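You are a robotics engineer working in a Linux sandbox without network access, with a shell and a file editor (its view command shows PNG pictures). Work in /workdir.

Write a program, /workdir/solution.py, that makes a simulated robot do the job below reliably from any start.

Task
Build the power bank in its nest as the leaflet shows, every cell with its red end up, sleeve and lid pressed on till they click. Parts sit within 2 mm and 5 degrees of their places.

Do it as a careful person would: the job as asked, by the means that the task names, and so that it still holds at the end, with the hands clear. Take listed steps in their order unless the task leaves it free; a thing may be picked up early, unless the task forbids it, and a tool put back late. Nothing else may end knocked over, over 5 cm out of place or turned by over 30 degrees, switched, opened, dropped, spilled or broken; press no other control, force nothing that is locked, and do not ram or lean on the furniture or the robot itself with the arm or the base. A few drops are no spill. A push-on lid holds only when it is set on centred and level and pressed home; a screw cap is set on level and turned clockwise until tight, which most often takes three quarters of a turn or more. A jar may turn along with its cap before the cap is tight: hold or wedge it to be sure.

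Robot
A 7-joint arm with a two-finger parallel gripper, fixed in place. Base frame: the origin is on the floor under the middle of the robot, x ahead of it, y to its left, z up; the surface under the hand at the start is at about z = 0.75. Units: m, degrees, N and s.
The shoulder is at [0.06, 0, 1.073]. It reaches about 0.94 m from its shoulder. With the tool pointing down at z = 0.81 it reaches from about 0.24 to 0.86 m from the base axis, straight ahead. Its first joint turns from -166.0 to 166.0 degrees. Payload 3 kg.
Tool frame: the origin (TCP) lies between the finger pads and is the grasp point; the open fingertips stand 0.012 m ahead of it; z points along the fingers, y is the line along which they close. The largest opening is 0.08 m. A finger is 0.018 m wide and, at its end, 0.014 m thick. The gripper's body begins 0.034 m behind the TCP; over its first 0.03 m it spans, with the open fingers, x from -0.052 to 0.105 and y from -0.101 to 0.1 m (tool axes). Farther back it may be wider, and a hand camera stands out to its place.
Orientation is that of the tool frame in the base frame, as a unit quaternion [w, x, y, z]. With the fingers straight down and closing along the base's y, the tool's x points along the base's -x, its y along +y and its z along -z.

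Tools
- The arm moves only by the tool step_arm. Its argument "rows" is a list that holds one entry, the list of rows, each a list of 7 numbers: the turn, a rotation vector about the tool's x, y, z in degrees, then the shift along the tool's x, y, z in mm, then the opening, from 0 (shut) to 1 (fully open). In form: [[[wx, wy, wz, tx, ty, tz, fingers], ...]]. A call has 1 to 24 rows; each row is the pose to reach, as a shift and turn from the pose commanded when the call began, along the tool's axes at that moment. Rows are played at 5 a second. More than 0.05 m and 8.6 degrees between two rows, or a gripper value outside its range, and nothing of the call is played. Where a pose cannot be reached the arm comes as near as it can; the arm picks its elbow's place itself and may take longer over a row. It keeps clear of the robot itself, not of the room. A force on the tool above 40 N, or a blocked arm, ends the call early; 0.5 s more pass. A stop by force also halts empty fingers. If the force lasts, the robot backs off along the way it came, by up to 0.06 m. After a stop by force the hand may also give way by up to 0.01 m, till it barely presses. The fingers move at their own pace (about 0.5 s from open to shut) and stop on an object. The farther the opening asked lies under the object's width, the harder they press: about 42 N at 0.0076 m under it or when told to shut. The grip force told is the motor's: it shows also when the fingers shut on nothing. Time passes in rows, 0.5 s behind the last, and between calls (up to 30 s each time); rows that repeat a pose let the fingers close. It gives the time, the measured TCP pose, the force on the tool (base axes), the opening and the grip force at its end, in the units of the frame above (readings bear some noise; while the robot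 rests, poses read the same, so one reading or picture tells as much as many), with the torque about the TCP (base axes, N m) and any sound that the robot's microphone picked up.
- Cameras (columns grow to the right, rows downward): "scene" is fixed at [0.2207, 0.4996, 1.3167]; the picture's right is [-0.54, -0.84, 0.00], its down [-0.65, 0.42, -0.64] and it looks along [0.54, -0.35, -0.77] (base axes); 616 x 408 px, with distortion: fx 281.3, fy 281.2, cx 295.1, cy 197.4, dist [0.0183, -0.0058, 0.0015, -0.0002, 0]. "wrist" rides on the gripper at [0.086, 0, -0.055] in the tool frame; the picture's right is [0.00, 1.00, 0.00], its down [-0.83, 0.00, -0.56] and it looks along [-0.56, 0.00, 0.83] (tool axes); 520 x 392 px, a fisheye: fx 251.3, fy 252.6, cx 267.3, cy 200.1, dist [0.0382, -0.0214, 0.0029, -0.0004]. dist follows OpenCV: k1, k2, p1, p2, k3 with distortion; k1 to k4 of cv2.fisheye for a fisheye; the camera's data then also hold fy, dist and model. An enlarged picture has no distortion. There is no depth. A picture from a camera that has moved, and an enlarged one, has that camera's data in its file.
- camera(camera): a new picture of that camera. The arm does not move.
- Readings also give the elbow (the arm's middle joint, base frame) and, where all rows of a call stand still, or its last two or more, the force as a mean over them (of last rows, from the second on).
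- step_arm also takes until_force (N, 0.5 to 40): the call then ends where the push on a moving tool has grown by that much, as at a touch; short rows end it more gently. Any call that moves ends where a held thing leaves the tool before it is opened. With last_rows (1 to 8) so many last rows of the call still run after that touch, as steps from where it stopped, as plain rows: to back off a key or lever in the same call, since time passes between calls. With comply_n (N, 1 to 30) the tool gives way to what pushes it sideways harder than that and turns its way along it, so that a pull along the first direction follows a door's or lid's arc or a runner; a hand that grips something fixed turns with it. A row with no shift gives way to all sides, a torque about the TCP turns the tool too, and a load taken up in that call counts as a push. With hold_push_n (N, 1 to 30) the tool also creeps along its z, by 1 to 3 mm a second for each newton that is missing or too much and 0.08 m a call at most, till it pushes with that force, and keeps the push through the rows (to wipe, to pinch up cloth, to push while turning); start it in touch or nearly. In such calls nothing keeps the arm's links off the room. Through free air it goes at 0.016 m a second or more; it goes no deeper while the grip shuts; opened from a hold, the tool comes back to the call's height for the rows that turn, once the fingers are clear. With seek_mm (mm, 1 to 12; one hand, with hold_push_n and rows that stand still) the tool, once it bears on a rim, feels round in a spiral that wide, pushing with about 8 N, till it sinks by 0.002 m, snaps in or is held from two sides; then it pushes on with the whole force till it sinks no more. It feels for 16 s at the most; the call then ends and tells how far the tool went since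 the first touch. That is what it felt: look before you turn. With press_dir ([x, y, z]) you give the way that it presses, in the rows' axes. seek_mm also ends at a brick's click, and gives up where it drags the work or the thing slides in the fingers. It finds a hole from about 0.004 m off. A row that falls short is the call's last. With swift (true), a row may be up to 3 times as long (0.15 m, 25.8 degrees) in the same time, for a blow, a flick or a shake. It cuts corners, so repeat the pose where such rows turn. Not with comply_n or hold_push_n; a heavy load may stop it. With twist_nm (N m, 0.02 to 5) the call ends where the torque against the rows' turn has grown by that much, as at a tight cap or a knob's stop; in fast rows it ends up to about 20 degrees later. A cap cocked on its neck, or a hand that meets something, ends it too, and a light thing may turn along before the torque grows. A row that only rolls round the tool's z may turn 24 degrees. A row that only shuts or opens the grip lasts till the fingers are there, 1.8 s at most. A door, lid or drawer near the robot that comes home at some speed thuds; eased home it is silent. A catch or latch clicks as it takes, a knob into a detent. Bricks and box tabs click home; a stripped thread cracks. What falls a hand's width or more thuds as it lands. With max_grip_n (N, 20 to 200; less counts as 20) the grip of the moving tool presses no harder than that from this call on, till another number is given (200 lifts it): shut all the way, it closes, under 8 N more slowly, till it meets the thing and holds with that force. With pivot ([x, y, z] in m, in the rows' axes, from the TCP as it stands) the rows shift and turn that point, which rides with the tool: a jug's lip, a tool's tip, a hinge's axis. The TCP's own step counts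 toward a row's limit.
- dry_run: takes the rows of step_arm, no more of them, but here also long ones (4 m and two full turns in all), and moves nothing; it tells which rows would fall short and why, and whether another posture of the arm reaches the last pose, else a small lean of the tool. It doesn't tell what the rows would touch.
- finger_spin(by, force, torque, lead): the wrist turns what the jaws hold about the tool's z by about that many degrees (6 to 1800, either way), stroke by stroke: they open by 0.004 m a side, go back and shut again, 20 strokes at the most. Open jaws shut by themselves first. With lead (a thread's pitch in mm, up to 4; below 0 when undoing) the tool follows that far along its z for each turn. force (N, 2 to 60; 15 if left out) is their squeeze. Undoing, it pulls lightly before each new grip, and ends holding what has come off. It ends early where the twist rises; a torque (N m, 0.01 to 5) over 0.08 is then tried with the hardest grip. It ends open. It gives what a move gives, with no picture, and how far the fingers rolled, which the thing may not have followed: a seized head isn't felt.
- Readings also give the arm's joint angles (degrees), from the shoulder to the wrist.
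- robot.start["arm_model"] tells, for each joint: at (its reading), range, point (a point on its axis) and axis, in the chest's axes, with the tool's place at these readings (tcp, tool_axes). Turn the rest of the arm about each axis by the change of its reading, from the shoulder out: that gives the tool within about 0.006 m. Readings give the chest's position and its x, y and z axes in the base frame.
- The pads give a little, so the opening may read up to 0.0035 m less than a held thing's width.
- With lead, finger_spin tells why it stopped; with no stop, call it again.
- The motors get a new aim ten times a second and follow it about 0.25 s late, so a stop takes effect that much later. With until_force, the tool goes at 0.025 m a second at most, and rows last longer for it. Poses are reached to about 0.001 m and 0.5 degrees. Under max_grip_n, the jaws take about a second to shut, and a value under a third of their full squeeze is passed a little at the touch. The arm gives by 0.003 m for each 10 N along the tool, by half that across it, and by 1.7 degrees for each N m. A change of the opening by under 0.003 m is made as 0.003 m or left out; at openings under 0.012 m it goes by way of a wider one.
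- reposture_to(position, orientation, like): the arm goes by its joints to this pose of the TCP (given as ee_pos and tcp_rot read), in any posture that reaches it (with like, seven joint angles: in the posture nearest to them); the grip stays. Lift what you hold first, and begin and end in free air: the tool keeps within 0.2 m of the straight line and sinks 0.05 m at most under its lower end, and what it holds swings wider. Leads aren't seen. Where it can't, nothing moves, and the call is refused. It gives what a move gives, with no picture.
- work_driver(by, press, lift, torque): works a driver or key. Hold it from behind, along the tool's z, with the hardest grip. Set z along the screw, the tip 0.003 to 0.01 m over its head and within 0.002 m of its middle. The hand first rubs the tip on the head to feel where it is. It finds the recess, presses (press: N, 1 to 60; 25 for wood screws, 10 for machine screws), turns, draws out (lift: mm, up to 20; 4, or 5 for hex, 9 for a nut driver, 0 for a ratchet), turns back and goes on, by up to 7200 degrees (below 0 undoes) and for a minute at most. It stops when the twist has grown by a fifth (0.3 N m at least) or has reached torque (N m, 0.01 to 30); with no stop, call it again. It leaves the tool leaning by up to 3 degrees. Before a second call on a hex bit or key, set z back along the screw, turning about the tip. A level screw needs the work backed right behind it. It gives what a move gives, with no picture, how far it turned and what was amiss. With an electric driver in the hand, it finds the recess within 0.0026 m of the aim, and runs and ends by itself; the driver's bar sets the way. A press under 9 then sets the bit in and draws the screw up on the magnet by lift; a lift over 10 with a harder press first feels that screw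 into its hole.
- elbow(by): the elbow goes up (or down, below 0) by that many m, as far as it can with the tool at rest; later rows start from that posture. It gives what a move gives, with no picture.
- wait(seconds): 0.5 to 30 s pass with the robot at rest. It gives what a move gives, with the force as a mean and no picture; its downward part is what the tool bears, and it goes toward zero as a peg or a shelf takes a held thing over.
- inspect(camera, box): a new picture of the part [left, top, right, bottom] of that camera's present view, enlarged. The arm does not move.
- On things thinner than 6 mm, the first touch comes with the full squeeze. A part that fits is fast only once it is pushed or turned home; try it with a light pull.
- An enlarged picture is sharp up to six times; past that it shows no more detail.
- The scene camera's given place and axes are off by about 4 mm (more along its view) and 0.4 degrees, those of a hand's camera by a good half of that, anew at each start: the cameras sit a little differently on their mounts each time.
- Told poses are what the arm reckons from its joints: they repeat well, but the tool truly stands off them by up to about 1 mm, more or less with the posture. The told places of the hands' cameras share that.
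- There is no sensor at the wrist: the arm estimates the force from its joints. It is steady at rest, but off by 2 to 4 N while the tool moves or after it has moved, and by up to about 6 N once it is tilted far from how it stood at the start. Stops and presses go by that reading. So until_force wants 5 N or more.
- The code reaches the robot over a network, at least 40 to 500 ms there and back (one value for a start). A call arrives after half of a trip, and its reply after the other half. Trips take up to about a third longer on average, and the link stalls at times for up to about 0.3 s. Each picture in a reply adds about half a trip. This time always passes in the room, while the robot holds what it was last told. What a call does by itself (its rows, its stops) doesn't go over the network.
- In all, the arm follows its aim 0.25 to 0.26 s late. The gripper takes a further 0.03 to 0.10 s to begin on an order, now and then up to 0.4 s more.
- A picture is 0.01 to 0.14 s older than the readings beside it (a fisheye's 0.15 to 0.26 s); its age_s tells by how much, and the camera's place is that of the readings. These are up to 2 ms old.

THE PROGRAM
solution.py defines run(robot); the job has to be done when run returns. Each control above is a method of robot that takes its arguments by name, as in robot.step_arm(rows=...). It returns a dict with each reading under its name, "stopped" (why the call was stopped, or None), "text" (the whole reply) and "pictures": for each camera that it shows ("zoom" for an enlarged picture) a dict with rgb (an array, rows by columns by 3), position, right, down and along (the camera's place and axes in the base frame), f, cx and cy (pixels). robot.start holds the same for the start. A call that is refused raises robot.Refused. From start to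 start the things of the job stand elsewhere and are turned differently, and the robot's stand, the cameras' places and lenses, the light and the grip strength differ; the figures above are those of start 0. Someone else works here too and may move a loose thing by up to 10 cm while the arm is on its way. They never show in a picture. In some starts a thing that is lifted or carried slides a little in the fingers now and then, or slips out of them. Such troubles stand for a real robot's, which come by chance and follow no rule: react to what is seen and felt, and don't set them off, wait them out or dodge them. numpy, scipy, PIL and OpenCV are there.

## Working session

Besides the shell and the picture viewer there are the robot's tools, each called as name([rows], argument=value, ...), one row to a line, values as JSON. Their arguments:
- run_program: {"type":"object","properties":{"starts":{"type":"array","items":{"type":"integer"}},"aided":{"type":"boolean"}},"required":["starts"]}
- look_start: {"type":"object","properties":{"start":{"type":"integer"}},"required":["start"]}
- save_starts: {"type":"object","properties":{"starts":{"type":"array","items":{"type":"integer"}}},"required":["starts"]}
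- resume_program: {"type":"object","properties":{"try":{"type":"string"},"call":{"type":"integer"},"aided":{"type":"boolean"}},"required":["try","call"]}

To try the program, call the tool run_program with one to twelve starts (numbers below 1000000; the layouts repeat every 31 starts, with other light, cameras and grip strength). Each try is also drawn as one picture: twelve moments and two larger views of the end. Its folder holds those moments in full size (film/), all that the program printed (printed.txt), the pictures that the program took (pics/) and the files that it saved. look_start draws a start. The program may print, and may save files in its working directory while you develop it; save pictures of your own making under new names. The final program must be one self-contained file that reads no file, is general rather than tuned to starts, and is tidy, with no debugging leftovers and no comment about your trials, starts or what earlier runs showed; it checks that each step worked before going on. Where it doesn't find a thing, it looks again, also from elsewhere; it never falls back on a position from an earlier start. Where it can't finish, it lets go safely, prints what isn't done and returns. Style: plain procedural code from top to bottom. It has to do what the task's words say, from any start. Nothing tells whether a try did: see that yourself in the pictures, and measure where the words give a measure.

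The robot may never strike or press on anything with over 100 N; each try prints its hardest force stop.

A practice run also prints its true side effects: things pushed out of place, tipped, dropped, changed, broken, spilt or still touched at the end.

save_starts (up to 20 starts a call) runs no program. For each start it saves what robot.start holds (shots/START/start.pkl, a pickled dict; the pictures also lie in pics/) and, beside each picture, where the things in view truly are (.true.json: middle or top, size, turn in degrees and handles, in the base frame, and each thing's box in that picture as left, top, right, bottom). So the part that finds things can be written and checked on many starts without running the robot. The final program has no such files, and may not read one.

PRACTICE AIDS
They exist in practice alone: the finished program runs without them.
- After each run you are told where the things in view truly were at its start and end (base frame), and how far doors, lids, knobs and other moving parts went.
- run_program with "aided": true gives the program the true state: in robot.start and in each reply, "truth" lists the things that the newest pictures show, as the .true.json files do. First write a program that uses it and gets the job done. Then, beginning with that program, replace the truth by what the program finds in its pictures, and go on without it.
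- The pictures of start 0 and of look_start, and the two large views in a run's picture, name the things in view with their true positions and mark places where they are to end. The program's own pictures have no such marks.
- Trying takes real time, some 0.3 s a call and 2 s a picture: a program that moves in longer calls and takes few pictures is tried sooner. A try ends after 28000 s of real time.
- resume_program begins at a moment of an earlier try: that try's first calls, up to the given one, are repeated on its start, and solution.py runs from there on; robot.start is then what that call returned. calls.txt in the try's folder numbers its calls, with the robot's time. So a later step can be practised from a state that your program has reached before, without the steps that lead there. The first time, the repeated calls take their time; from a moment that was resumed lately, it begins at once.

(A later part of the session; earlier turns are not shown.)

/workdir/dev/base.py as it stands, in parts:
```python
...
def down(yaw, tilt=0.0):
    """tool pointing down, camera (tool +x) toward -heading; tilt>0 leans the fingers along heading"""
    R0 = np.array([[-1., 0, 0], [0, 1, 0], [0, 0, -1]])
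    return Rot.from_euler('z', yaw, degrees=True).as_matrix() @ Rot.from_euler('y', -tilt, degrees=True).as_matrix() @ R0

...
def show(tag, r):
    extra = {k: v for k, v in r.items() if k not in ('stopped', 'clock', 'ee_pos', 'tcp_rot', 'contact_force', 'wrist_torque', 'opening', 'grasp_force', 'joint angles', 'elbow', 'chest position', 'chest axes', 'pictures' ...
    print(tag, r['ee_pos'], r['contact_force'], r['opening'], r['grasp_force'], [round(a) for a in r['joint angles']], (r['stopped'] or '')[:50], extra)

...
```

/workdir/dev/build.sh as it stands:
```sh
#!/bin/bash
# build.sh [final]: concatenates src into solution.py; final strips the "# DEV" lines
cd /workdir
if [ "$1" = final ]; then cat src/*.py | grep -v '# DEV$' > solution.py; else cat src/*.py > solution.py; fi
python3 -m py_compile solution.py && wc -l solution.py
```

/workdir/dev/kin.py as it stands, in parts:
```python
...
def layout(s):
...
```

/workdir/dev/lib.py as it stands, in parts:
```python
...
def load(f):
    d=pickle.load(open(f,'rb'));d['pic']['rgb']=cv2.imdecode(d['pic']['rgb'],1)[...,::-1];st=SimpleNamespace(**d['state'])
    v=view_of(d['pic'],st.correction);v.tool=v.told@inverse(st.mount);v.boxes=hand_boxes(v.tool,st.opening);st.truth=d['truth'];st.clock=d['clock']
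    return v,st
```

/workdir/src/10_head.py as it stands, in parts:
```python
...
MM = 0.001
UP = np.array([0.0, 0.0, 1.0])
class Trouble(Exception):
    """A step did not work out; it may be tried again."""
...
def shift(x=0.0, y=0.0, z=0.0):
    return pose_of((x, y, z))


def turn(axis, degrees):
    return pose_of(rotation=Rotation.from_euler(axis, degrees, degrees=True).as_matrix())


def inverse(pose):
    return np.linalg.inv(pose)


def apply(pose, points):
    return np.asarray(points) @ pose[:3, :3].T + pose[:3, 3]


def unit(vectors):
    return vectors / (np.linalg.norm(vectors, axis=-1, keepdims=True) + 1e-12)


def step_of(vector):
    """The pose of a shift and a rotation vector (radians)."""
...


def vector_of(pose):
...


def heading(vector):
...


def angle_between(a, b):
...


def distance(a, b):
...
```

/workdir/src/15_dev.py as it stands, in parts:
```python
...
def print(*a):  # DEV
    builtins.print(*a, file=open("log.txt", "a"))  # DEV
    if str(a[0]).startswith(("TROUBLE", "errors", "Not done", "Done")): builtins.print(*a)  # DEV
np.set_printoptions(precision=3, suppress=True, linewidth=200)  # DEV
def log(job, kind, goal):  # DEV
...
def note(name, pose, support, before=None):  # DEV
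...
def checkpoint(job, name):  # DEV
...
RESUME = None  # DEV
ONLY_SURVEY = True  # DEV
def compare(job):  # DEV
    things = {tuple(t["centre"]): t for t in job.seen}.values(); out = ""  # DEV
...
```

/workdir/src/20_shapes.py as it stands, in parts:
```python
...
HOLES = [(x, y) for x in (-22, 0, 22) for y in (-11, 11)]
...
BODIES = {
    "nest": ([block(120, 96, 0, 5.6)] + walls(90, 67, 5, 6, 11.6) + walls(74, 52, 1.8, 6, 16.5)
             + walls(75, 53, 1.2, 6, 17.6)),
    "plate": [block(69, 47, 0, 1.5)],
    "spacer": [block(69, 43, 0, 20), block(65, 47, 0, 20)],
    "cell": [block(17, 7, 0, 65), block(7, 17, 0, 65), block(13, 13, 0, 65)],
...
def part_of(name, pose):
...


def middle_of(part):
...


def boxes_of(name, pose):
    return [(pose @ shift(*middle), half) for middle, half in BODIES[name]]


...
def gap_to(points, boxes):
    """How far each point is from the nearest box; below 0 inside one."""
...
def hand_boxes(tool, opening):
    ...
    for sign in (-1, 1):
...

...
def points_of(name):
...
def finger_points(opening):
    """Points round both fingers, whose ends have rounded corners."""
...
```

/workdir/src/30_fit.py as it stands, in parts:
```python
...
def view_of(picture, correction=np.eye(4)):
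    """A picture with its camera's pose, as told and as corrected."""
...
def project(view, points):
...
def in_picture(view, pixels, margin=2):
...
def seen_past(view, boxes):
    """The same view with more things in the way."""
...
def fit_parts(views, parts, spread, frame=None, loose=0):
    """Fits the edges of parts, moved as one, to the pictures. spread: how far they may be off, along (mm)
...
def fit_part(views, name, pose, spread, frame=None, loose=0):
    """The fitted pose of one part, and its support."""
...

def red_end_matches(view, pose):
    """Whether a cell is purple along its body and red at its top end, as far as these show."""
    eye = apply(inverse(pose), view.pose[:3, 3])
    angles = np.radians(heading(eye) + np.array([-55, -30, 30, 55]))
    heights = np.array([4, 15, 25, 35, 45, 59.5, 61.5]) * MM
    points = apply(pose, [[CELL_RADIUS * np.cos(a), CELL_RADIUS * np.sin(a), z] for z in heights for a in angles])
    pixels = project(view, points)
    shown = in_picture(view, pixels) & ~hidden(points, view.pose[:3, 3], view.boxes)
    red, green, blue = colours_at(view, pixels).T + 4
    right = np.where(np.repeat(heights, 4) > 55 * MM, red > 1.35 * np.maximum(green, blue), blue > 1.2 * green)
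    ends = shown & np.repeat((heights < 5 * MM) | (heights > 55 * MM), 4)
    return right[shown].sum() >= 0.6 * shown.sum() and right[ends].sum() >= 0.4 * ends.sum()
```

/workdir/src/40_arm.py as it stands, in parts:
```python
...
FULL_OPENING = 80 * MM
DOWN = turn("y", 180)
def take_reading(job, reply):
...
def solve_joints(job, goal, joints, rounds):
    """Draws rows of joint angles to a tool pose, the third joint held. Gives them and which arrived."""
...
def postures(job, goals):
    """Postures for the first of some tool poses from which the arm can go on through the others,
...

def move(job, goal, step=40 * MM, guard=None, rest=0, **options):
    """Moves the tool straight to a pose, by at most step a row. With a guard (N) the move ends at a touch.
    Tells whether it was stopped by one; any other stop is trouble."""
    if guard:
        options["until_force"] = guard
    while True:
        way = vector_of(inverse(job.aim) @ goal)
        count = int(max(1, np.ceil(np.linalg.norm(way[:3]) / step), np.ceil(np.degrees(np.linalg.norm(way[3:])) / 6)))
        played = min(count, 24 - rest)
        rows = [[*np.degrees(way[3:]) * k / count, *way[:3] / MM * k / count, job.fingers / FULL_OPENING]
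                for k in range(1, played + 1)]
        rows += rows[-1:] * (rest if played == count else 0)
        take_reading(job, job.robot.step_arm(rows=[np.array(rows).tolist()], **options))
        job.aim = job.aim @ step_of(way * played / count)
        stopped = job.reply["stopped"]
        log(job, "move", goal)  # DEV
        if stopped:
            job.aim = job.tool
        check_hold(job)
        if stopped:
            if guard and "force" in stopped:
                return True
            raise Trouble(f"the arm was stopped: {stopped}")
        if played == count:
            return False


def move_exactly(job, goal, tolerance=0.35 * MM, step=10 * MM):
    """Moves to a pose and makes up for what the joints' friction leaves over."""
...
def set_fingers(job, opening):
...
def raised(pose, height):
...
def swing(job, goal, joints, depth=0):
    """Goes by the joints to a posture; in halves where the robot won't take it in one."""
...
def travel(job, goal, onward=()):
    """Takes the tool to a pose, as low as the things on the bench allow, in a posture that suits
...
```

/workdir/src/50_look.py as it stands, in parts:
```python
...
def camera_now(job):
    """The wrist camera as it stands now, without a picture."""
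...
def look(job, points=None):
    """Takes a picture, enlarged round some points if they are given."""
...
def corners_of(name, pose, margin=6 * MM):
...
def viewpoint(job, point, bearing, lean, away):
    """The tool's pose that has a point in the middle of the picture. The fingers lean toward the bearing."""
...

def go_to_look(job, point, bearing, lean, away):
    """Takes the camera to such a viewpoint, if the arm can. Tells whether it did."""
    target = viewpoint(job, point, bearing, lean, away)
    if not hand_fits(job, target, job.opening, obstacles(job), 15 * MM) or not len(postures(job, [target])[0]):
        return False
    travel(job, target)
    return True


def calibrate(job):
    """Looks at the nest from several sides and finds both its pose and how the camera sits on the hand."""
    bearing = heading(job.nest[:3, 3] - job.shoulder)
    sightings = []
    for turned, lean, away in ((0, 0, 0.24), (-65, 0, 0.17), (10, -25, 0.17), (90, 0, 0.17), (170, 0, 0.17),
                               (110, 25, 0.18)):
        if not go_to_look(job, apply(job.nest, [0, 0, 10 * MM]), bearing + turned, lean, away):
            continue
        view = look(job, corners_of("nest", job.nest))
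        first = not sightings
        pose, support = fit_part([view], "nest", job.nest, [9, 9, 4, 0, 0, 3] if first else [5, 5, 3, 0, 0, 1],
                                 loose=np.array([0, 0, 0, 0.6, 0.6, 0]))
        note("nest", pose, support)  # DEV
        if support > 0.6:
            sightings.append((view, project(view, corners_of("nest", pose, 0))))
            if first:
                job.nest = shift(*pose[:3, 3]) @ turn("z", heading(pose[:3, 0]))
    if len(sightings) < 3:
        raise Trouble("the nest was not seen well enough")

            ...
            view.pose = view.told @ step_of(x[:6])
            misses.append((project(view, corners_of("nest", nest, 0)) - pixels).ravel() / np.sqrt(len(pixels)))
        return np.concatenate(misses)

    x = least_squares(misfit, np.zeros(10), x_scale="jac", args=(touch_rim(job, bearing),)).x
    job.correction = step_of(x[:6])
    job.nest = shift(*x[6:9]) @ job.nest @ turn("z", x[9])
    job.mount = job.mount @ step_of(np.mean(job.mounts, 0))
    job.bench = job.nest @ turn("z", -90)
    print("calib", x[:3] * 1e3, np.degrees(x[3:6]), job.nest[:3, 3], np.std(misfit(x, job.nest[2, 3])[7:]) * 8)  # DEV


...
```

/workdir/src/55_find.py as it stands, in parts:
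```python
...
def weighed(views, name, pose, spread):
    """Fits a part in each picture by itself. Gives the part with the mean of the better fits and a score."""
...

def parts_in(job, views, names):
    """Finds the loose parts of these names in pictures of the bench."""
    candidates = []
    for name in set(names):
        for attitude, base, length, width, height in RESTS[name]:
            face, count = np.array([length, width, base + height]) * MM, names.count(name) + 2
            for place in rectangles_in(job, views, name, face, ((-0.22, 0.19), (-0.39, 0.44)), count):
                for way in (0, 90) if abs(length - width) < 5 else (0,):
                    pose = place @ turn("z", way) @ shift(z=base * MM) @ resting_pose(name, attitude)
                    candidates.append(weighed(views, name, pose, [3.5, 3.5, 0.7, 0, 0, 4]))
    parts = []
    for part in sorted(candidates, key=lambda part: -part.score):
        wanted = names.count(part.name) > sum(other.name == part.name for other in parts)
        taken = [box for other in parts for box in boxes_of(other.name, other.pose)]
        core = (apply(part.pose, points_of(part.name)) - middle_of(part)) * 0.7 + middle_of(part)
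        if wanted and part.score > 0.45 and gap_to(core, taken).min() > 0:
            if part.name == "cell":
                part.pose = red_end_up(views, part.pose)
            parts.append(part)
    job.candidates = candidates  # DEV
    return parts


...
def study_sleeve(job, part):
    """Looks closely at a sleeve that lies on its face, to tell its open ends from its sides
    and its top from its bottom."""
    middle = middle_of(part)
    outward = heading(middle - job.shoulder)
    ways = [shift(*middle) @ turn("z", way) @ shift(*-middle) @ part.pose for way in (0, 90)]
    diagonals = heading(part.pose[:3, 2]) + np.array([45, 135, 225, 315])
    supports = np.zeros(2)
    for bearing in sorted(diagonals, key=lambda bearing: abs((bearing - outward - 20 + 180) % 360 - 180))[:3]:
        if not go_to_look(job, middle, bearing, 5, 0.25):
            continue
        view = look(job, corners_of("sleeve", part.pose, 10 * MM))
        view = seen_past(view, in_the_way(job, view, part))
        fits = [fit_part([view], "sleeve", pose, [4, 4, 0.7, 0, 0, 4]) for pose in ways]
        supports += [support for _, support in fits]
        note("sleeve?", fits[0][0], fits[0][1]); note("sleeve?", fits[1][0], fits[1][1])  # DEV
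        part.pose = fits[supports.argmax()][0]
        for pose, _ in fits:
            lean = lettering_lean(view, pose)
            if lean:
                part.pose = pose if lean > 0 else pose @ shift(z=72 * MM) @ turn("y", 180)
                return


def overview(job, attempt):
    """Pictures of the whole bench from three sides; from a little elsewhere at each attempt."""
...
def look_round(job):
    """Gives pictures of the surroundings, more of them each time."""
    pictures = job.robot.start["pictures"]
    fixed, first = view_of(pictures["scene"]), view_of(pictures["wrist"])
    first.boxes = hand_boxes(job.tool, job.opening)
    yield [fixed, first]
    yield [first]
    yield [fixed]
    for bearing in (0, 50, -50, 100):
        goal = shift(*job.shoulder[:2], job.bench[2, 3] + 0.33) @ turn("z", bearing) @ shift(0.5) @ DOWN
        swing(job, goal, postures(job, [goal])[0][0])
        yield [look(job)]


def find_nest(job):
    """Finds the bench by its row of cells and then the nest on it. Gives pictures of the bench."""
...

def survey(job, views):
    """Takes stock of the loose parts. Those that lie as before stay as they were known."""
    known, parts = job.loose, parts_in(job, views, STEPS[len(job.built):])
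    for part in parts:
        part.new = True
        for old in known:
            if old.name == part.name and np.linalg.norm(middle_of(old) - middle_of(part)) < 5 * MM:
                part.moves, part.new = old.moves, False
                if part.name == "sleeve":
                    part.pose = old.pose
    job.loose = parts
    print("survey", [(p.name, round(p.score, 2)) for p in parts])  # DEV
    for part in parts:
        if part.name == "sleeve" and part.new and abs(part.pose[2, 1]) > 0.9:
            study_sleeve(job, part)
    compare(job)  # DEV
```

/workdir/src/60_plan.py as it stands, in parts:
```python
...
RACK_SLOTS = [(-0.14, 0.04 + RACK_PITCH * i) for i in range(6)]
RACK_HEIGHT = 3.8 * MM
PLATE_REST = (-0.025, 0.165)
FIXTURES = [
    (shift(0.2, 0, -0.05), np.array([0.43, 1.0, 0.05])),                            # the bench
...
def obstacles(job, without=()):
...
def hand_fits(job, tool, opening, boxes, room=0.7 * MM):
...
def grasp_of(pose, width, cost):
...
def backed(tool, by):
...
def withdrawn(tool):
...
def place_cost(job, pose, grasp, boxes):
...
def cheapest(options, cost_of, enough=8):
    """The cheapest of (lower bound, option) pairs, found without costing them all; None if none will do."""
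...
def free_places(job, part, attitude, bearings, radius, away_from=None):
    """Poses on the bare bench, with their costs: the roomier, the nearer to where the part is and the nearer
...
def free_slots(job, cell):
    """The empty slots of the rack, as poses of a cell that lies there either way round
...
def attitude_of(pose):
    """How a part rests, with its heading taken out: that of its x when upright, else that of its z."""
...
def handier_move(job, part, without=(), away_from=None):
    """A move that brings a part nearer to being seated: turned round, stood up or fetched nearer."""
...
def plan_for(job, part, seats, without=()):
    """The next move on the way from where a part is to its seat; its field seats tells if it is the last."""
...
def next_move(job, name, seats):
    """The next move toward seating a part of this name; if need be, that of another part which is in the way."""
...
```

```bash
cd /workdir && python3 - <<'EOF'
p='src/30_fit.py'; s=open(p).read()
s=s.replace('''def red_end_matches(view, pose):''','''def likeliest_fit(views, name, pose, spreads, frame=None):
    """Fits a part with ever wider spreads, and takes a wider fit only where it is clearly better."""
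    best, best_support = pose, 0.0
    for spread, gain in zip(spreads, (0, 0.05, 0.12)):
        if best_support + gain < 1:
            fitted, support = fit_part(views, name, pose, spread, frame)
            if support > best_support + gain:
                best, best_support = fitted, support
    return best, best_support


def red_end_matches(view, pose):''')
open(p,'w').write(s)

p='src/20_shapes.py'; s=open(p).read()
s=s.replace('''def boxes_of(name, pose):''','''def height_of(name):
    return max(middle[2] + half[2] for middle, half in BODIES[name])


def boxes_of(name, pose):''')
open(p,'w').write(s)

p='src/50_look.py'; s=open(p).read()
s=s.replace("loose=np.array([0, 0, 0, 0.6, 0.6, 0]))","loose=np.array([0, 0, 0, 2, 2, 0]))")
s=s.replace('''    job.bench = job.nest @ turn("z", -90)
    print("calib"''','''    for part in job.loose:
        part.pose = raised(part.pose, job.nest[2, 3] - job.bench[2, 3])
    job.bench = job.nest @ turn("z", -90)
    print("calib"''')
open(p,'w').write(s)

p='src/55_find.py'; s=open(p).read()
s=s.replace('''                    candidates.append(weighed(views, name, pose, [3.5, 3.5, 0.7, 0, 0, 4]))''',
'''                    if abs(floor_under(job, name, place) - base * MM) < MM:
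                        candidates.append(weighed(views, name, pose, [3.5, 3.5, 0, 0, 0, 4]))''')
s=s.replace('''def parts_in(job, views, names):''','''def floor_under(job, name, place):
    """The height of what a part would rest on at a place: the cells' rack, the plate's rest or the bench."""
    spot = apply(inverse(job.bench), place[:3, 3])[:2]
    if name == "cell" and np.all(np.abs(spot - np.mean(RACK_SLOTS, 0)) < [0.04, 0.1]):
        return RACK_HEIGHT
    return REST_HEIGHT if name == "plate" and np.linalg.norm(spot - PLATE_REST) < 0.03 else 0


def parts_in(job, views, names):''')
s=s.replace('fits = [fit_part([view], "sleeve", pose, [4, 4, 0.7, 0, 0, 4]) for pose in ways]','fits = [fit_part([view], "sleeve", pose, [4, 4, 0, 0, 0, 4]) for pose in ways]')
s=s.replace("    first.boxes = hand_boxes(job.tool, job.opening)\n","    first.boxes = hand_boxes(first.told @ inverse(job.mount), FULL_OPENING)\n")
s=s.replace('''        swing(job, goal, postures(job, [goal])[0][0])
        yield [look(job)]
''','''        for joints in postures(job, [goal])[0][:1]:
            swing(job, goal, joints)
            yield [look(job)]
''')
old=s[s.index("def survey(job, views):"):]
new='''def survey(job, views):
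    """Takes stock of the loose parts. Those that lie as before stay as they were known, and so do those
    that don't show and aren't needed yet."""
    names = STEPS[len(job.built):]
    parts, strangers = parts_in(job, views, names), []
    print("survey", [(p.name, round(p.score, 2)) for p in parts])  # DEV
    for part in parts:
        old = next((old for old in job.loose if old.name == part.name
                    and np.linalg.norm(middle_of(old) - middle_of(part)) < 7 * MM), None)
        part.moves = old.moves if old else 0
        if part.name == "sleeve" and old:
            part.pose = shift(*middle_of(part) - middle_of(old)) @ old.pose
        elif part.name == "sleeve" and abs(part.pose[2, 1]) > 0.9:
            strangers.append(part)
    found = [part.name for part in parts]
    job.loose = parts + [old for old in job.loose if old.name not in found and old.name != names[0]]
    for part in strangers:
        study_sleeve(job, part)
    compare(job)  # DEV


'''
s=s.replace(old,new)
open(p,'w').write(s)

p='src/60_plan.py'; s=open(p).read()
s=s.replace("PLATE_REST = (-0.025, 0.165)\n","PLATE_REST, REST_HEIGHT = (-0.025, 0.165), 11 * MM\n")
open(p,'w').write(s)
EOF
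cat > src/70_handle.py <<'EOF'
# ---------------------------------------------------------------- taking and putting

def in_the_way(job, view, without=None):
    """The boxes of all parts but one, for working out what a picture can't show."""
    boxes = [box for part in job.built + job.loose if part is not without for box in boxes_of(part.name, part.pose)]
    return boxes + (boxes_of(job.held.name, view.tool @ job.held.pose) if job.held else [])


def measure(job, part, spread):
    """Looks at a loose part and fits it anew, or raises Trouble if it isn't there."""
    view = look(job, corners_of(part.name, part.pose, 12 * MM))
    view = seen_past(view, in_the_way(job, view, part))
    pose, support = fit_part([view], part.name, part.pose, spread)
    note(part.name, pose, support, part.pose)  # DEV
    if support < 0.6 or (part.name == "cell" and not red_end_matches(view, pose)):
        raise Trouble(f"the {part.name} is not where it was")
    part.pose = pose


def measure_held(job, view=None):
    """Finds how the held part sits between the fingers. Tells whether it could be made out."""
    held = job.held
    view = view or look(job, corners_of(held.name, job.tool @ held.pose, 10 * MM))
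    spreads = [0.8, 0.5, 0.8, 0.4, 0.7, 0.5], [3, 0.7, 3, 0.6, 4, 0.7], [10, 1, 10, 1.5, 16, 1.5]
    pose, support = likeliest_fit([view], held.name, view.tool @ held.expected, spreads, view.tool @ shift(z=6 * MM))
    note("held " + held.name, inverse(view.tool) @ pose, support, held.pose)  # DEV
    if support > 0.5:
        held.pose = inverse(view.tool) @ pose
        if displacement(held.name, held.pose, held.expected) > 1.2 * MM:
            held.expected = held.pose
    return support > 0.5


def displacement(name, a, b):
    """How far a part's corners move at the most from one pose to another."""
    return np.linalg.norm(corners_of(name, a, 0) - corners_of(name, b, 0), axis=1).max()


def pick(job, part, grasp):
    """Goes to a part, measures it from near by, takes it and lifts it clear."""
    tool = part.pose @ grasp.pose
    set_fingers(job, grasp.opening)
    travel(job, backed(tool, 55 * MM), [tool, raised(tool, 30 * MM)])
    for spread in ([10, 10, 0.5, 0, 0, 8], [2, 2, 0.5, 0, 0, 2]):
        before = part.pose
        measure(job, part, spread)
        tool = part.pose @ grasp.pose
        move(job, backed(tool, 28 * MM), 12 * MM, rest=1)
        if displacement(part.name, before, part.pose) < 3 * MM:
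            break
    move_exactly(job, backed(tool, 24 * MM), 0.9 * MM)
    if move(job, job.aim @ shift(z=24 * MM), 2.5 * MM, guard=7, rest=1) and distance(job.tool, tool) > 2 * MM:
        move(job, backed(job.aim, 30 * MM), 10 * MM)
        raise Trouble(f"the fingers met something on the way to the {part.name}")
    move_exactly(job, tool, 0.7 * MM)
    set_fingers(job, 0)
    if abs(job.opening - grasp.width + MM) > 2.5 * MM:
        set_fingers(job, grasp.opening)
        move(job, backed(job.aim, 30 * MM), 10 * MM)
        raise Trouble(f"the {part.name} was not gripped")
    job.loose = [other for other in job.loose if other is not part]
    pose = inverse(job.tool) @ part.pose
    job.held = SimpleNamespace(name=part.name, pose=pose, expected=pose, width=job.opening, origin=part.pose)
    move(job, raised(job.aim, 30 * MM), 6 * MM)


def let_go(job, place):
    """Opens the fingers a little and draws them back. Gives the part, which is loose again."""
    part, width = part_of(job.held.name, place), job.held.width
    job.held = None
    job.loose.append(part)
    set_fingers(job, width + 6 * MM)
    away = withdrawn(job.aim)
    move(job, backed(job.aim, 20 * MM), 5 * MM)
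    move(job, away, 15 * MM)
    return part


def tool_for(job, place):
    return place @ inverse(job.held.pose)


def put_down(job, place, anyhow=False):
    """Sets the held part on the bench or in the rack and gives it as a loose part."""
    name = job.held.name
    travel(job, raised(tool_for(job, place), 30 * MM), [tool_for(job, place), withdrawn(tool_for(job, place))])
    if not measure_held(job) and not anyhow:
        raise Trouble(f"the {name} can't be made out in the hand")
    move_exactly(job, raised(tool_for(job, place), 22 * MM), 0.9 * MM)
    if not move(job, raised(job.aim, -18 * MM), 3 * MM, guard=7):
        move(job, raised(job.aim, -7 * MM), 0.8 * MM, guard=5)
    elif not anyhow:
        move(job, raised(job.aim, 30 * MM), 10 * MM)
        raise Trouble(f"something lies where the {name} was to be put")
    return let_go(job, place)


def carry_out(job, plan):
    """Takes a part and puts it down elsewhere."""
    pick(job, plan.part, plan.grasp)
    put_down(job, plan.place).moves = plan.part.moves + 1


def lay_aside(job):
    """Puts the held part back where it was taken from, or else on a free place."""
    held = job.held
    part = part_of(held.name, held.origin)
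    grasp, boxes = grasp_of(inverse(held.pose), held.width, 0), obstacles(job)
    places = [(0, held.origin)] if distance(held.origin, job.nest) > 0.1 else []
    if held.name == "cell":
        places += free_slots(job, part)
    elif held.name != "plate":
        places += free_places(job, part, attitude_of(held.origin), [(way, 1) for way in range(0, 360, 45)], 0.63)
    place, _ = cheapest([(cost, (cost, pose)) for cost, pose in places],
                        lambda place: place[0] + place_cost(job, place[1], grasp, boxes))
    if not place:
        raise Trouble(f"there is no place to lay the {held.name} aside")
    put_down(job, place[1], anyhow=True)


# ---------------------------------------------------------------- work at the nest

def look_at_nest(job):
    """A picture of the nest and of all that is in or over it."""
    parts = [part_of("nest", job.nest)] + job.built + [part for part in job.loose if part is job.unsettled]
    if job.held:
        parts.append(part_of(job.held.name, job.tool @ job.held.pose))
    points = np.concatenate([corners_of(part.name, part.pose, 3 * MM) for part in parts])
    points = points[in_picture(job.lens, project(camera_now(job), points))]
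    return look(job, points if len(points) else None)


def arm_error(job, views):
    """The motion from where the nest is to where it seems to be in the arm's present posture."""
    views = [seen_past(view, in_the_way(job, view)) for view in views]
    motion, support = fit_parts(views, [part_of("nest", job.nest)], [1.3, 1.3, 1.3, 0, 0, 0.3])
    note("arm error", motion @ job.nest, support, job.nest)  # DEV
    return motion if support > 0.6 and distance(motion @ job.nest, job.nest) < 2.5 * MM else np.eye(4)


def release_height(job, seat):
    """How far above its seat the held part has to be let go for the fingers to stay clear."""
    boxes = obstacles(job)
    for height in np.arange(0, 30, 0.25) * MM:
        tool = raised(tool_for(job, seat), height)
        if all(gap_to(apply(tool, finger_points(job.held.width + spare)), boxes).min() > 0.7 * MM
               for spare in (0, 3 * MM, 6 * MM)):
            break
    return height


def lower(job, mouth, seat, entry):
    """Lowers the held part through the mouth, a pose over its seat, as far as the fingers can go with it.
    Tells whether it got there."""
    height = release_height(job, seat)
    start, end = max(entry, height) + 2 * MM, height or -1.5 * MM
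    move_exactly(job, raised(tool_for(job, mouth), start))
    touched = move(job, raised(job.aim, max(end - start, -12 * MM)), 1.2 * MM, guard=7, rest=1)
    if not touched and end - start < -12 * MM:
        touched = move(job, raised(seat @ inverse(mouth) @ job.aim, end - start + 12 * MM), 2 * MM, guard=7, rest=1)
    for _ in range(2):
        left = (job.tool @ job.held.pose)[2, 3] - seat[2, 3] - height
        print(f"lower {job.held.name} release {height*1e3:.1f} left {left*1e3:.1f} touched {touched}", job.reply["contact_force"], (inverse(seat) @ job.tool @ job.held.pose)[:2, 3] * 1e3)  # DEV
        if left < 2.2 * MM:
            return True
        if touched:
            break
        touched = move(job, raised(job.aim, -2.5 * MM), 0.8 * MM, guard=5, rest=1)
    return False


def insert(job, mouth, seat, entry, views):
    """Brings the held part onto its seat, which it begins to enter so far above it. Where it lands on a rim,
    it is lifted, measured anew and tried a little to the side."""
    for dx, dy in ((0, 0), (0, 0), (1, 0), (-1, 0), (0, 1), (0, -1), (1, 1), (-1, -1), (1, -1), (-1, 1)):
        move(job, raised(tool_for(job, mouth), entry + 7 * MM), 8 * MM)
        if not measure_held(job):
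            raise Trouble(f"the {job.held.name} can't be made out in the hand")
        if dx == dy == 0:
            views = views[-1:] + [look_at_nest(job)]
            error = arm_error(job, views)
        aside = shift(1.3 * MM * dx, 1.3 * MM * dy)
        if lower(job, error @ mouth @ aside, error @ seat @ aside, entry):
            return
    move(job, raised(tool_for(job, mouth), entry + 12 * MM), 8 * MM)
    raise Trouble(f"the {job.held.name} does not go in")


def find_in_nest(job, part):
    """Looks at a part in the nest from where the hand is and, but for a cell, also from straight above.
    Tells whether it is there."""
    views = [look_at_nest(job)]
    if part.name != "cell":
        across = (part.pose[:3, 3] - camera_now(job).pose[:3, 3]) * [1, 1, 0]
        travel(job, shift(*0.8 * across) @ job.aim)
        views.append(look_at_nest(job))
    error = arm_error(job, views)
    views = [seen_past(view, in_the_way(job, view, part) + boxes_of("nest", job.nest)) for view in views]
    spreads = [1, 1, 0.6, 0.7, 0.7, 1], [3, 3, 4, 4, 4, 4], [9, 9, 12, 11, 11, 11]
    pose, support = likeliest_fit(views, part.name, error @ part.pose, spreads)
    note("seated " + part.name, inverse(error) @ pose, support, part.pose)  # DEV
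    if support < 0.55 or (part.name == "cell" and not red_end_matches(views[0], pose)):
        return False
    part.pose = inverse(error) @ pose
    return True


def sits_right(part, seat):
    off = inverse(seat) @ part.pose
    slack, tilt = (2.5 * MM, 4.5) if part.name == "cell" else (1.6 * MM, 1.8)
    return np.abs(off[:2, 3]).max() < slack and abs(off[2, 3]) < 2.2 * MM and angle_between(off[:3, 2], UP) < tilt


def touch_top(job, part, seat):
    """Sets the fingertips lightly on a part's top. Gives the force that was read before the touch."""
    top = apply(part.pose, [0, 0, height_of(part.name)])
    level = shift(*top + 12 * MM * UP) @ turn("z", heading(part.pose[:3, 0]))
    over = min((level @ turn("z", flip) @ DOWN for flip in (0, 180)),
               key=lambda pose: angle_between(pose[:3, 0], job.tool[:3, 0]))
    set_fingers(job, 34 * MM if part.name in ("sleeve", "lid") else 0)
    travel(job, raised(over, 28 * MM), [over])
    move(job, raised(over, 7 * MM), 7 * MM, rest=2)
    unloaded = job.reply["contact_force"][2]
    if not move(job, raised(over, seat[2, 3] - part.pose[2, 3] - 11 * MM), 1 * MM, guard=6):
        raise Trouble(f"the {part.name} was not felt")
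    return unloaded


def nudge(job, part, seat):
    """Slides a part that hangs on a rim over its seat with the fingertips, and pushes it down."""
    touch_top(job, part, seat)
    move(job, raised(job.aim, -2 * MM), rest=1)
    if part.name != "cell":
        middle, way = part.pose[:3, 3], heading(seat[:3, 0]) - heading(part.pose[:3, 0])
        move(job, shift(*seat[:2, 3], middle[2]) @ turn("z", way) @ shift(*-middle) @ job.aim, 0.7 * MM, rest=1)
    move(job, raised(job.aim, seat[2, 3] - part.pose[2, 3] - 4 * MM), 0.8 * MM, guard=6)
    move(job, raised(job.tool, 50 * MM), 10 * MM)
    set_fingers(job, FULL_OPENING)
    part.pose = seat


def press_home(job, part):
    """Presses on a part's top with the fingertips, harder and harder, till it clicks."""
    unloaded = touch_top(job, part, part.pose)
    touching = job.tool
    for _ in range(20):
        push = job.reply["contact_force"][2] - unloaded
        print("press", round(push, 1), round((job.tool[2, 3] - touching[2, 3]) * 1e3, 1), job.reply["contact_force"])  # DEV
        if job.clicks or move(job, raised(job.aim, -2.2 * MM), rest=1, may_stop=True):
            break
    move(job, raised(touching, 45 * MM), 6 * MM)


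EOF
cat > src/80_job.py <<'EOF'
# ---------------------------------------------------------------- the job

BENCH_HEIGHT = 0.75
STEPS = ["plate", "spacer"] + ["cell"] * 6 + ["cap", "board", "sleeve", "lid"]
# Per part, in mm over the bench: its underside when it is set on, and when it begins to enter.
LEVELS = {"plate": (9, 18), "spacer": (10.9, 18), "cell": (10.9, 30.9), "cap": (68, 75.9), "board": (77.6, 80.2),
          "sleeve": (19, 80.2), "lid": (85.5, 94.6)}
CARRIERS = {"cell": "spacer", "cap": "spacer", "board": "cap"}
SNAP_FITS = ("sleeve", "lid")


def built(job, name):
    return [part for part in job.built if part.name == name]


def seat_of(job, name, like=np.eye(4)):
    """Where the next part belongs, going by the part that takes it; turned as near to a pose as it may be."""
    pose = built(job, CARRIERS[name])[0].pose if name in CARRIERS else job.nest
    way = heading(pose[:3, 0]) + (0 if pose[:3, 0] @ like[:3, 0] > 0 else 180)
    if name == "cell":
        pose, way = pose @ shift(*np.array(HOLES[len(built(job, "cell"))]) * MM, 20 * MM), heading(like[:3, 0])
    return shift(*pose[:2, 3], job.bench[2, 3] + LEVELS[name][0] * MM) @ turn("z", way)


def seat_choices(job, name):
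    seat = raised(seat_of(job, name), {"cell": 14 * MM, "plate": 12 * MM}.get(name, 0))
    return [(0, seat @ turn("z", way)) for way in range(0, 360, 20 if name == "cell" else 180)]


def fetch_far_parts(job):
    """Brings the far parts nearer while the stack in the nest is too low to bar the way to them."""
    later = SimpleNamespace(**{**vars(job), "built": list(job.built), "loose": list(job.loose)})
    for name in STEPS[len(job.built):]:
        part = next((part for part in later.loose if part.name == name), None)
        if part and name not in ("plate", "spacer", "cell") and not part.moves:
            plan = plan_for(later, part, seat_choices(later, name))
            far = np.linalg.norm((middle_of(part) - job.shoulder)[:2]) > 0.78
            plan = (not plan or (far and not plan.seats)) and handier_move(job, part)
            if plan:
                print("early", name, round(plan.cost, 1))  # DEV
                carry_out(job, plan)
        later.loose = [other for other in later.loose if other is not part]
        later.built.append(part_of(name, seat_of(later, name)))


def fetch(job, name):
    """Gets a part into the hand so that it can be seated, first putting it handier if need be.
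    Gives the seat, turned as suits the grasp."""
    for _ in range(6):
        plan = next_move(job, name, seat_choices(job, name))
        print("move", plan.part.name, plan.seats, round(plan.cost, 1), round(plan.grasp.cost, 1), round(plan.grasp.width * 1e3), (inverse(job.bench) @ plan.place)[:3, 3])  # DEV
        if plan.seats:
            pick(job, plan.part, plan.grasp)
            return seat_of(job, name, plan.place)
        carry_out(job, plan)
    raise Trouble(f"the {name} could not be put handy")


def set_in_place(job, name):
    """Fetches a part, brings it onto its seat and lets it go there."""
    seat = mouth = fetch(job, name)
    if name == "sleeve":
        mouth = shift(*(built(job, "cap")[0].pose - seat)[:2, 3]) @ seat
    entry = (LEVELS[name][1] - LEVELS[name][0]) * MM
    top = max(corners_of(part.name, part.pose, 0)[:, 2].max() for part in [part_of("nest", job.nest)] + job.built)
    tool, clear = tool_for(job, seat), top - seat[2, 3] + 12 * MM
    if name == "cell":
        travel(job, raised(tool, clear), [raised(tool, 14 * MM), withdrawn(raised(tool, 14 * MM))])
        views = []
        measure_held(job)
    else:
        beside = shift(*45 * MM * unit(tool[:3, 0] * [1, 1, 0])) @ tool
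        travel(job, raised(beside, clear), [raised(tool, clear), raised(tool, entry)])
        views = [look_at_nest(job)]
        measure_held(job, views[0])
    move(job, raised(tool_for(job, mouth), clear), 15 * MM)
    job.clicks = 0
    insert(job, mouth, seat, entry, views)
    job.unsettled = let_go(job, seat)


def settle(job):
    """Makes sure that the part that was let go in the nest sits right and, if it is a snap fit, has clicked.
    One that can't be put right where it is counts as loose again."""
    part = job.unsettled
    for attempt in range(4):
        seat = seat_of(job, part.name, part.pose)
        if not find_in_nest(job, part):
            raise Trouble(f"the {part.name} is not to be seen in the nest")
        if sits_right(part, seat) and (job.clicks or part.name not in SNAP_FITS):
            job.loose = [other for other in job.loose if other is not part]
            job.built.append(part)
            break
        if sits_right(part, seat) and attempt < 3:
            press_home(job, part)
            part.pose = raised(seat, -MM * min(job.clicks, 1))
        elif attempt < 2 and distance(part.pose, seat) < 20 * MM:
            print("TROUBLE (nudge)", part.name)  # DEV
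            nudge(job, part, seat)
        else:
            print("TROUBLE (take out)", part.name)  # DEV
            part.moves += 9
            break
    job.unsettled = None


def get_free(job):
    """Lays down what the hand holds and takes the hand up."""
    job.aim, job.unsettled = job.tool, None
    if job.held:
        lay_aside(job)
    move(job, raised(job.aim, max(0, job.bench[2, 3] + 0.17 - job.aim[2, 3])), 15 * MM)


def take_stock(job, attempt):
    """Finds the loose parts anew. If the next one is missing from the bench, looks for it in the nest."""
    survey(job, overview(job, attempt))
    names = STEPS[len(job.built):]
    if sum(part.name == names[0] for part in job.loose) < names.count(names[0]):
        part = part_of(names[0], seat_of(job, names[0]))
        bearing = heading(job.nest[:3, 3] - job.shoulder) + (0, 60, -60)[attempt % 3]
        if go_to_look(job, apply(part.pose, [0, 0, height_of(part.name)]), bearing, 0, 0.17):
            job.loose.append(part)
            job.unsettled = part


def prepare(job):
    """Finds the nest and the parts, and learns how the camera sits on the hand."""
    survey(job, find_nest(job))
    calibrate(job)
    job.ready = True


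def new_job(robot):
    job = SimpleNamespace(robot=robot, ready=False, held=None, unsettled=None, loose=[], built=[], clicks=0,
                          mounts=[], correction=np.eye(4), fingers=FULL_OPENING)
    take_reading(job, robot.start)
    job.aim = job.tool
    job.arm, job.chest = robot.start["arm_model"], np.array(robot.start["chest position"])
    job.shoulder = job.chest + job.arm["point"][0]
    job.lens = view_of(robot.start["pictures"]["wrist"])
    job.mount = inverse(job.tool) @ job.lens.told
    job.bench = job.nest = shift(z=BENCH_HEIGHT)
    return job


def build_next(job):
    """Carries out the next step of the leaflet."""
    count = len(job.built)
    for _ in range(3):
        checkpoint(job, STEPS[count])  # DEV
        if not job.unsettled:
            if count == 0:
                fetch_far_parts(job)
            set_in_place(job, STEPS[count])
        settle(job)
        if len(job.built) > count:
            return
    raise Trouble(f"the {STEPS[count]} won't sit right")


def leave(job):
    """Leaves the hand empty, open and clear of the work."""
    try:
        get_free(job)
    except (Trouble, job.robot.Refused) as trouble:
        print(f"Trouble: {trouble}.")
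    if job.held:
        job.held = None
        move(job, raised(job.tool, job.bench[2, 3] - job.tool[2, 3]), 4 * MM, guard=6, may_stop=True)
        set_fingers(job, job.opening + 10 * MM)
        move(job, raised(job.aim, 0.1), 15 * MM, may_stop=True)


def run(robot):
    job = new_job(robot)
    if RESUME: vars(job).update(pickle.loads(RESUME))  # DEV
    failures = 0
    while len(job.built) < len(STEPS) and failures < 7:
        try:
            if failures:
                get_free(job)
            if not job.ready:
                prepare(job)
            elif failures:
                take_stock(job, failures - 1)
            build_next(job)
            failures = 0
        except (Trouble, robot.Refused) as trouble:
            print(f"Trouble: {trouble}.")
            failures += 1
            checkpoint(job, "trouble")  # DEV
    leave(job)
    missing = STEPS[len(job.built):]
    print("Not done: " + ", ".join(missing) + "." if missing else "Done: the power bank is built.")
EOF
python3 - <<'EOF'
p='/workdir/src/40_arm.py'; s=open(p).read()
s=s.replace('''def move(job, goal, step=40 * MM, guard=None, rest=0, **options):
    """Moves the tool straight to a pose, by at most step a row. With a guard (N) the move ends at a touch.
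    Tells whether it was stopped by one; any other stop is trouble."""
    if guard:
        options["until_force"] = guard
''','''def move(job, goal, step=40 * MM, guard=None, rest=0, may_stop=False):
    """Moves the tool straight to a pose, by at most step a row. With a guard (N) the move ends at a touch.
    Tells whether it was stopped by one; any other stop is trouble, unless it may stop."""
    options = {"until_force": guard} if guard else {}
''')
s=s.replace('''            if guard and "force" in stopped:''','''            if may_stop or (guard and "force" in stopped):''')
open(p,'w').write(s)
p='/workdir/src/15_dev.py'; s=open(p).read()
s=s.replace('''    if str(a[0]).startswith(("TROUBLE", "errors", "Not done", "Done")): builtins.print(*a)  # DEV''','''    if str(a[0]).startswith(("TROUBLE", "Trouble", "Not done", "Done")): builtins.print(*a)  # DEV''')
s=s.replace("ONLY_SURVEY = True  # DEV\n","")
open(p,'w').write(s)
EOF
dev/build.sh
```

```text
1771 solution.py
```

```bash
cd /workdir && python3 - <<'EOF'
p='src/50_look.py'; s=open(p).read()
old=s[s.index("def go_to_look("):s.index("def calibrate(job)")]
new='''def go_if_able(job, target):
    """Takes the tool to a pose if there is room for the hand and the arm reaches it. Tells whether it did."""
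    if not hand_fits(job, target, job.opening, obstacles(job), 12 * MM) or not len(postures(job, [target])[0]):
        return False
    travel(job, target)
    return True


def go_to_look(job, point, bearing, lean, away):
    return go_if_able(job, viewpoint(job, point, bearing, lean, away))


'''
s=s.replace(old,new); open(p,'w').write(s)

p='src/70_handle.py'; s=open(p).read()
s=s.replace('''    if part.name != "cell":
        across = (part.pose[:3, 3] - camera_now(job).pose[:3, 3]) * [1, 1, 0]
        travel(job, shift(*0.8 * across) @ job.aim)
        views.append(look_at_nest(job))
''','''    across = shift(*0.7 * (part.pose - camera_now(job).pose)[:2, 3], 15 * MM)
    if part.name != "cell" and go_if_able(job, across @ job.aim):
        views.append(look_at_nest(job))
''')
old=s[s.index("def touch_top("):]
new='''def touch_top(job, part, seat):
    """Sets the fingertips lightly on a part's top."""
    top = apply(part.pose, [0, 0, height_of(part.name)])
    level = shift(*top + 12 * MM * UP) @ turn("z", heading(part.pose[:3, 0]))
    over = min((level @ turn("z", flip) @ DOWN for flip in (0, 180)),
               key=lambda pose: angle_between(pose[:3, 0], job.tool[:3, 0]))
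    set_fingers(job, 34 * MM if part.name in SNAP_FITS else 0)
    travel(job, raised(over, 28 * MM), [over])
    move(job, raised(over, 7 * MM), 7 * MM)
    if not move(job, raised(over, seat[2, 3] - part.pose[2, 3] - 11 * MM), 1 * MM, guard=6):
        raise Trouble(f"the {part.name} was not felt")


def nudge(job, part, seat):
    """Slides a part that hangs on a rim over its seat with the fingertips, and pushes it down."""
    touch_top(job, part, seat)
    if part.name != "cell":
        middle, way = part.pose[:3, 3], heading(seat[:3, 0]) - heading(part.pose[:3, 0])
        move(job, raised(job.aim, -2 * MM), rest=1)
        move(job, shift(*seat[:2, 3], middle[2]) @ turn("z", way) @ shift(*-middle) @ job.aim, 0.7 * MM, rest=1)
    move(job, raised(job.aim, seat[2, 3] - part.pose[2, 3] - 4 * MM), 0.8 * MM, guard=6)
    move(job, raised(job.tool, 50 * MM), 10 * MM)
    set_fingers(job, 60 * MM)
    part.pose = seat


def press_home(job, part):
    """Presses on a part's top with the fingertips, harder and harder, till it clicks or the arm stops."""
    touch_top(job, part, part.pose)
    touching = job.tool
    for _ in range(16):
        print("press", round((job.tool[2, 3] - touching[2, 3]) * 1e3, 1), job.reply["contact_force"])  # DEV
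        if job.clicks or move(job, raised(job.aim, -2.2 * MM), rest=1, may_stop=True):
            break
    move(job, raised(touching, 45 * MM), 6 * MM)


'''
s=s.replace(old,new); open(p,'w').write(s)

p='src/80_job.py'; s=open(p).read()
old=s[s.index("def settle(job):"):s.index("def get_free(job)")]
new='''def settle(job):
    """Makes sure that the part that was let go in the nest sits right, and presses a snap fit home.
    A part that can't be put right where it is counts as loose again."""
    part = job.unsettled
    for nudges in range(3):
        seat = seat_of(job, part.name, part.pose)
        if part.name in SNAP_FITS and job.clicks:
            break
        if not find_in_nest(job, part):
            raise Trouble(f"the {part.name} is not to be seen in the nest")
        if sits_right(part, seat):
            break
        if nudges == 2 or distance(part.pose, seat) > 20 * MM:
            print("TROUBLE (take out)", part.name)  # DEV
            job.unsettled, part.moves = None, 9
            return
        print("TROUBLE (nudge)", part.name)  # DEV
        nudge(job, part, seat)
    if part.name in SNAP_FITS:
        part.pose = seat
        for _ in range(3):
            if not job.clicks:
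                press_home(job, part)
        if not job.clicks:
            job.unclicked.append(part.name)
    job.loose = [other for other in job.loose if other is not part]
    job.built.append(part)
    job.unsettled, job.clicks = None, 0


'''
s=s.replace(old,new)
s=s.replace("job.bench[2, 3] + 0.17 - job.aim[2, 3]","job.bench[2, 3] + 0.24 - job.aim[2, 3]")
s=s.replace('''loose=[], built=[], clicks=0,
                          mounts=[], correction''','''loose=[], built=[], unclicked=[],
                          clicks=0, mounts=[], correction''')
s=s.replace('''    missing = STEPS[len(job.built):]
''','''    missing = STEPS[len(job.built):] + [f"the click of the {name}" for name in job.unclicked]
''')
open(p,'w').write(s)
EOF
cat > dev/mock.py <<'EOF'
# kinematics-only run of the planner on the saved layouts
import sys,os,time,json
os.environ['OMP_NUM_THREADS']='1';os.environ['OPENBLAS_NUM_THREADS']='1'
import glob,pickle,numpy as np
from kin import layout
G={}
for f in sorted(glob.glob('/workdir/src/*.py')):
    exec(compile(''.join(l if not l.rstrip().endswith('# DEV') else '\n' for l in open(f)),f,'exec'),G)
globals().update({k:v for k,v in G.items() if not k.startswith('__')})
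def truth_pose(t):
    n = {'battery cell': 'cell'}.get(t['name'], t['name'].split()[-1])
    P = shift(*t['centre']) @ turn('z', t['yaw'])
    if t['tilt'] > 45: P = P @ turn('x', 90)
    return part_of(n, P @ shift(z=-t['size'][2] / 2))
def setup(s,seed=0):
    st=pickle.load(open(f'/workdir/shots/{s}/start.pkl','rb'));L=layout(s);rng=np.random.default_rng(s+100*seed)
    job=new_job(SimpleNamespace(start=st));job.log=[];job.hi=0
    job.bench=shift(*L['nest'][:2],.75)@turn('z',L['yaw']);job.nest=job.bench@turn('z',90)
    job.loose=[truth_pose(L[n]) for n in ('spacer','cap','board','sleeve','lid')]+[part_of('plate',job.nest@shift(.165,.025,.011))]
    job.loose+=[part_of('cell',job.bench@shift(x,y,.013)@turn('z',rng.choice([90,-90]))@turn('x',90)@shift(z=-.0325)) for x,y in RACK_SLOTS]
    return job
def m_move(job,goal,*a,**k):
    way=vector_of(inverse(job.aim)@goal)
    for t in np.linspace(0,1,4)[1:]:
        q,ok=solve_joints(job,job.aim@step_of(way*t),job.joints[None],14);job.joints=q[0]
    if not ok[0]: job.log.append('SHORT')
    job.aim=job.tool=goal
    if job.held: job.hi=max(job.hi,apply(job.tool@job.held.pose,points_of(job.held.name))[:,2].min()-.75)
    return False
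def m_swing(job,goal,joints): job.aim=job.tool=goal;job.joints=joints;m_move(job,goal)
def m_fingers(job,o): job.fingers=o;job.opening=o if o>0 else job.want
op=G['pick']
def m_pick(job,part,grasp):
    job.want=grasp.width-MM;job.hi=0;job.log.append(f"{part.name[:3]}{'' if grasp.cost<1 else '~%.0f'%grasp.cost}");op(job,part,grasp)
def m_insert(job,mouth,seat,entry,views):
    h=release_height(job,seat);m_move(job,raised(tool_for(job,seat),entry+.007));m_move(job,raised(tool_for(job,seat),h));job.log[-1]+=f'>{h*1e3:.0f}^{job.hi*100:.0f}'
def m_press(job,part):
    G['move']=lambda *a,**k:m_move(*a,**k) or 'guard' in k
    touch_top(job,part,part.pose);G['move']=m_move;m_move(job,raised(job.aim,.056));job.clicks=1
def m_find(job,part):
    across = shift(*0.7 * (part.pose - camera_now(job).pose)[:2, 3], 15 * MM)
    if part.name != "cell" and not go_if_able(job, across @ job.aim): job.log.append('1view')
    return True
nop=lambda *a,**k:True
G.update(move=m_move,move_exactly=m_move,swing=m_swing,set_fingers=m_fingers,pick=m_pick,insert=m_insert,look=nop,measure=nop,measure_held=nop,look_at_nest=nop,find_in_nest=m_find,press_home=m_press)
if __name__=='__main__':
  for s in map(int,sys.argv[1:]):
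    job=setup(s);t=time.time()
    try:
        for n in STEPS: build_next(job)
        leave(job)
    except Trouble as e: job.log.append(f'FAIL {n}: {e}')
    print(s,f'{time.time()-t:.0f}s',' '.join(job.log),flush=True)
EOF
dev/build.sh; cd dev; (timeout 560 python3 mock.py 1 3 10 7 13 15 > m1.txt 2>&1 &) ; timeout 560 python3 mock.py 5 24 30 25 14 28 > m2.txt 2>&1; sleep 15; cat m1.txt m2.txt
```

```text
1775 solution.py
1 54s boa~4 pla>12^4 spa>0^3 cel cel>0^12 cel cel>11^9 cel cel>12^19 cel cel>11^19 cel cel>11^19 cel~1 cel>11^19 cap>0^9 boa>0^9 sle~2 sle sle>0^11 lid>1^11
3 20s boa~2 pla>12^4 spa~7 spa>0^3 cel cel>0^12 cel FAIL cell: no clear way for the arm
10 55s pla>12^4 spa~7 spa>0^3 cel cel>0^12 cel cel>6^9 cel cel>12^19 cel~2 cel>12^19 cel cel>12^19 cel>11^19 cap~7 cap>0^9 boa~1>0^9 sle sle>0^11 lid>1^11
7 49s pla>12^4 spa>0^3 cel cel>0^12 cel cel>1^9 cel cel>12^15 cel cel>12^15 cel cel>12^19 cel>12^15 cap>0^9 boa~4>0^9 sle sle sle>0^11 lid>1^11
13 48s pla>12^4 spa>0^3 cel cel>0^12 cel cel>6^9 cel cel>12^15 cel cel>12^15 cel cel>12^19 cel>12^19 cap~4>0^9 boa>0^9 sle sle sle>0^11 lid>1^11
15 44s pla>12^4 spa~1>0^3 cel cel>0^12 cel cel>11^9 cel cel>12^19 cel cel>11^19 cel cel>12^19 cel cel>11^19 cap>0^9 boa>0^9 sle sle>0^11 lid>0^11
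5 55s cap~8 lid~4 pla>12^4 spa>0^3 cel cel>0^12 cel cel>12^9 cel cel>12^19 cel cel>12^19 cel cel>12^19 cel>12^19 cap>0^9 boa>0^9 sle sle>0^11 lid>1^11
24 51s cap~3 pla>12^4 spa>0^3 cel cel>0^12 cel cel>11^9 cel cel>12^19 cel cel>11^19 cel cel>12^19 cel>11^19 cap>0^9 boa>0^9 sle sle>0^11 lid>1^11
30 58s pla>12^4 spa~4 spa>0^7 cel cel>0^15 cel cel>11^15 cel cel>12^19 cel cel>11^19 cel cel>11^19 cel~1 cel>11^19 cap>0^9 boa~2>0^9 sle sle sle>0^11 lid>1^11
25 49s pla>12^4 spa~6 spa>0^3 cel cel>0^7 cel cel>12^9 cel cel>12^12 cel cel>12^12 cel cel>12^12 cel cel>12^15 cap~4>0^9 1view boa>0^9 sle sle sle>0^11 lid>1^11
14 43s pla>12^4 spa~2>0^3 cel cel>0^12 cel cel>11^9 cel cel>12^19 cel cel>11^19 cel cel>12^19 cel>11^19 cap~3>0^9 boa>0^9 sle sle>0^11 lid>1^11
28 38s pla>12^4 spa~4 spa>0^3 cel cel>0^12 cel cel>12^9 cel cel>6^15 cel cel>12^15 cel cel>6^9 cel>12^12 cap>0^9 boa>0^9 sle>0^11 lid>1^11
```

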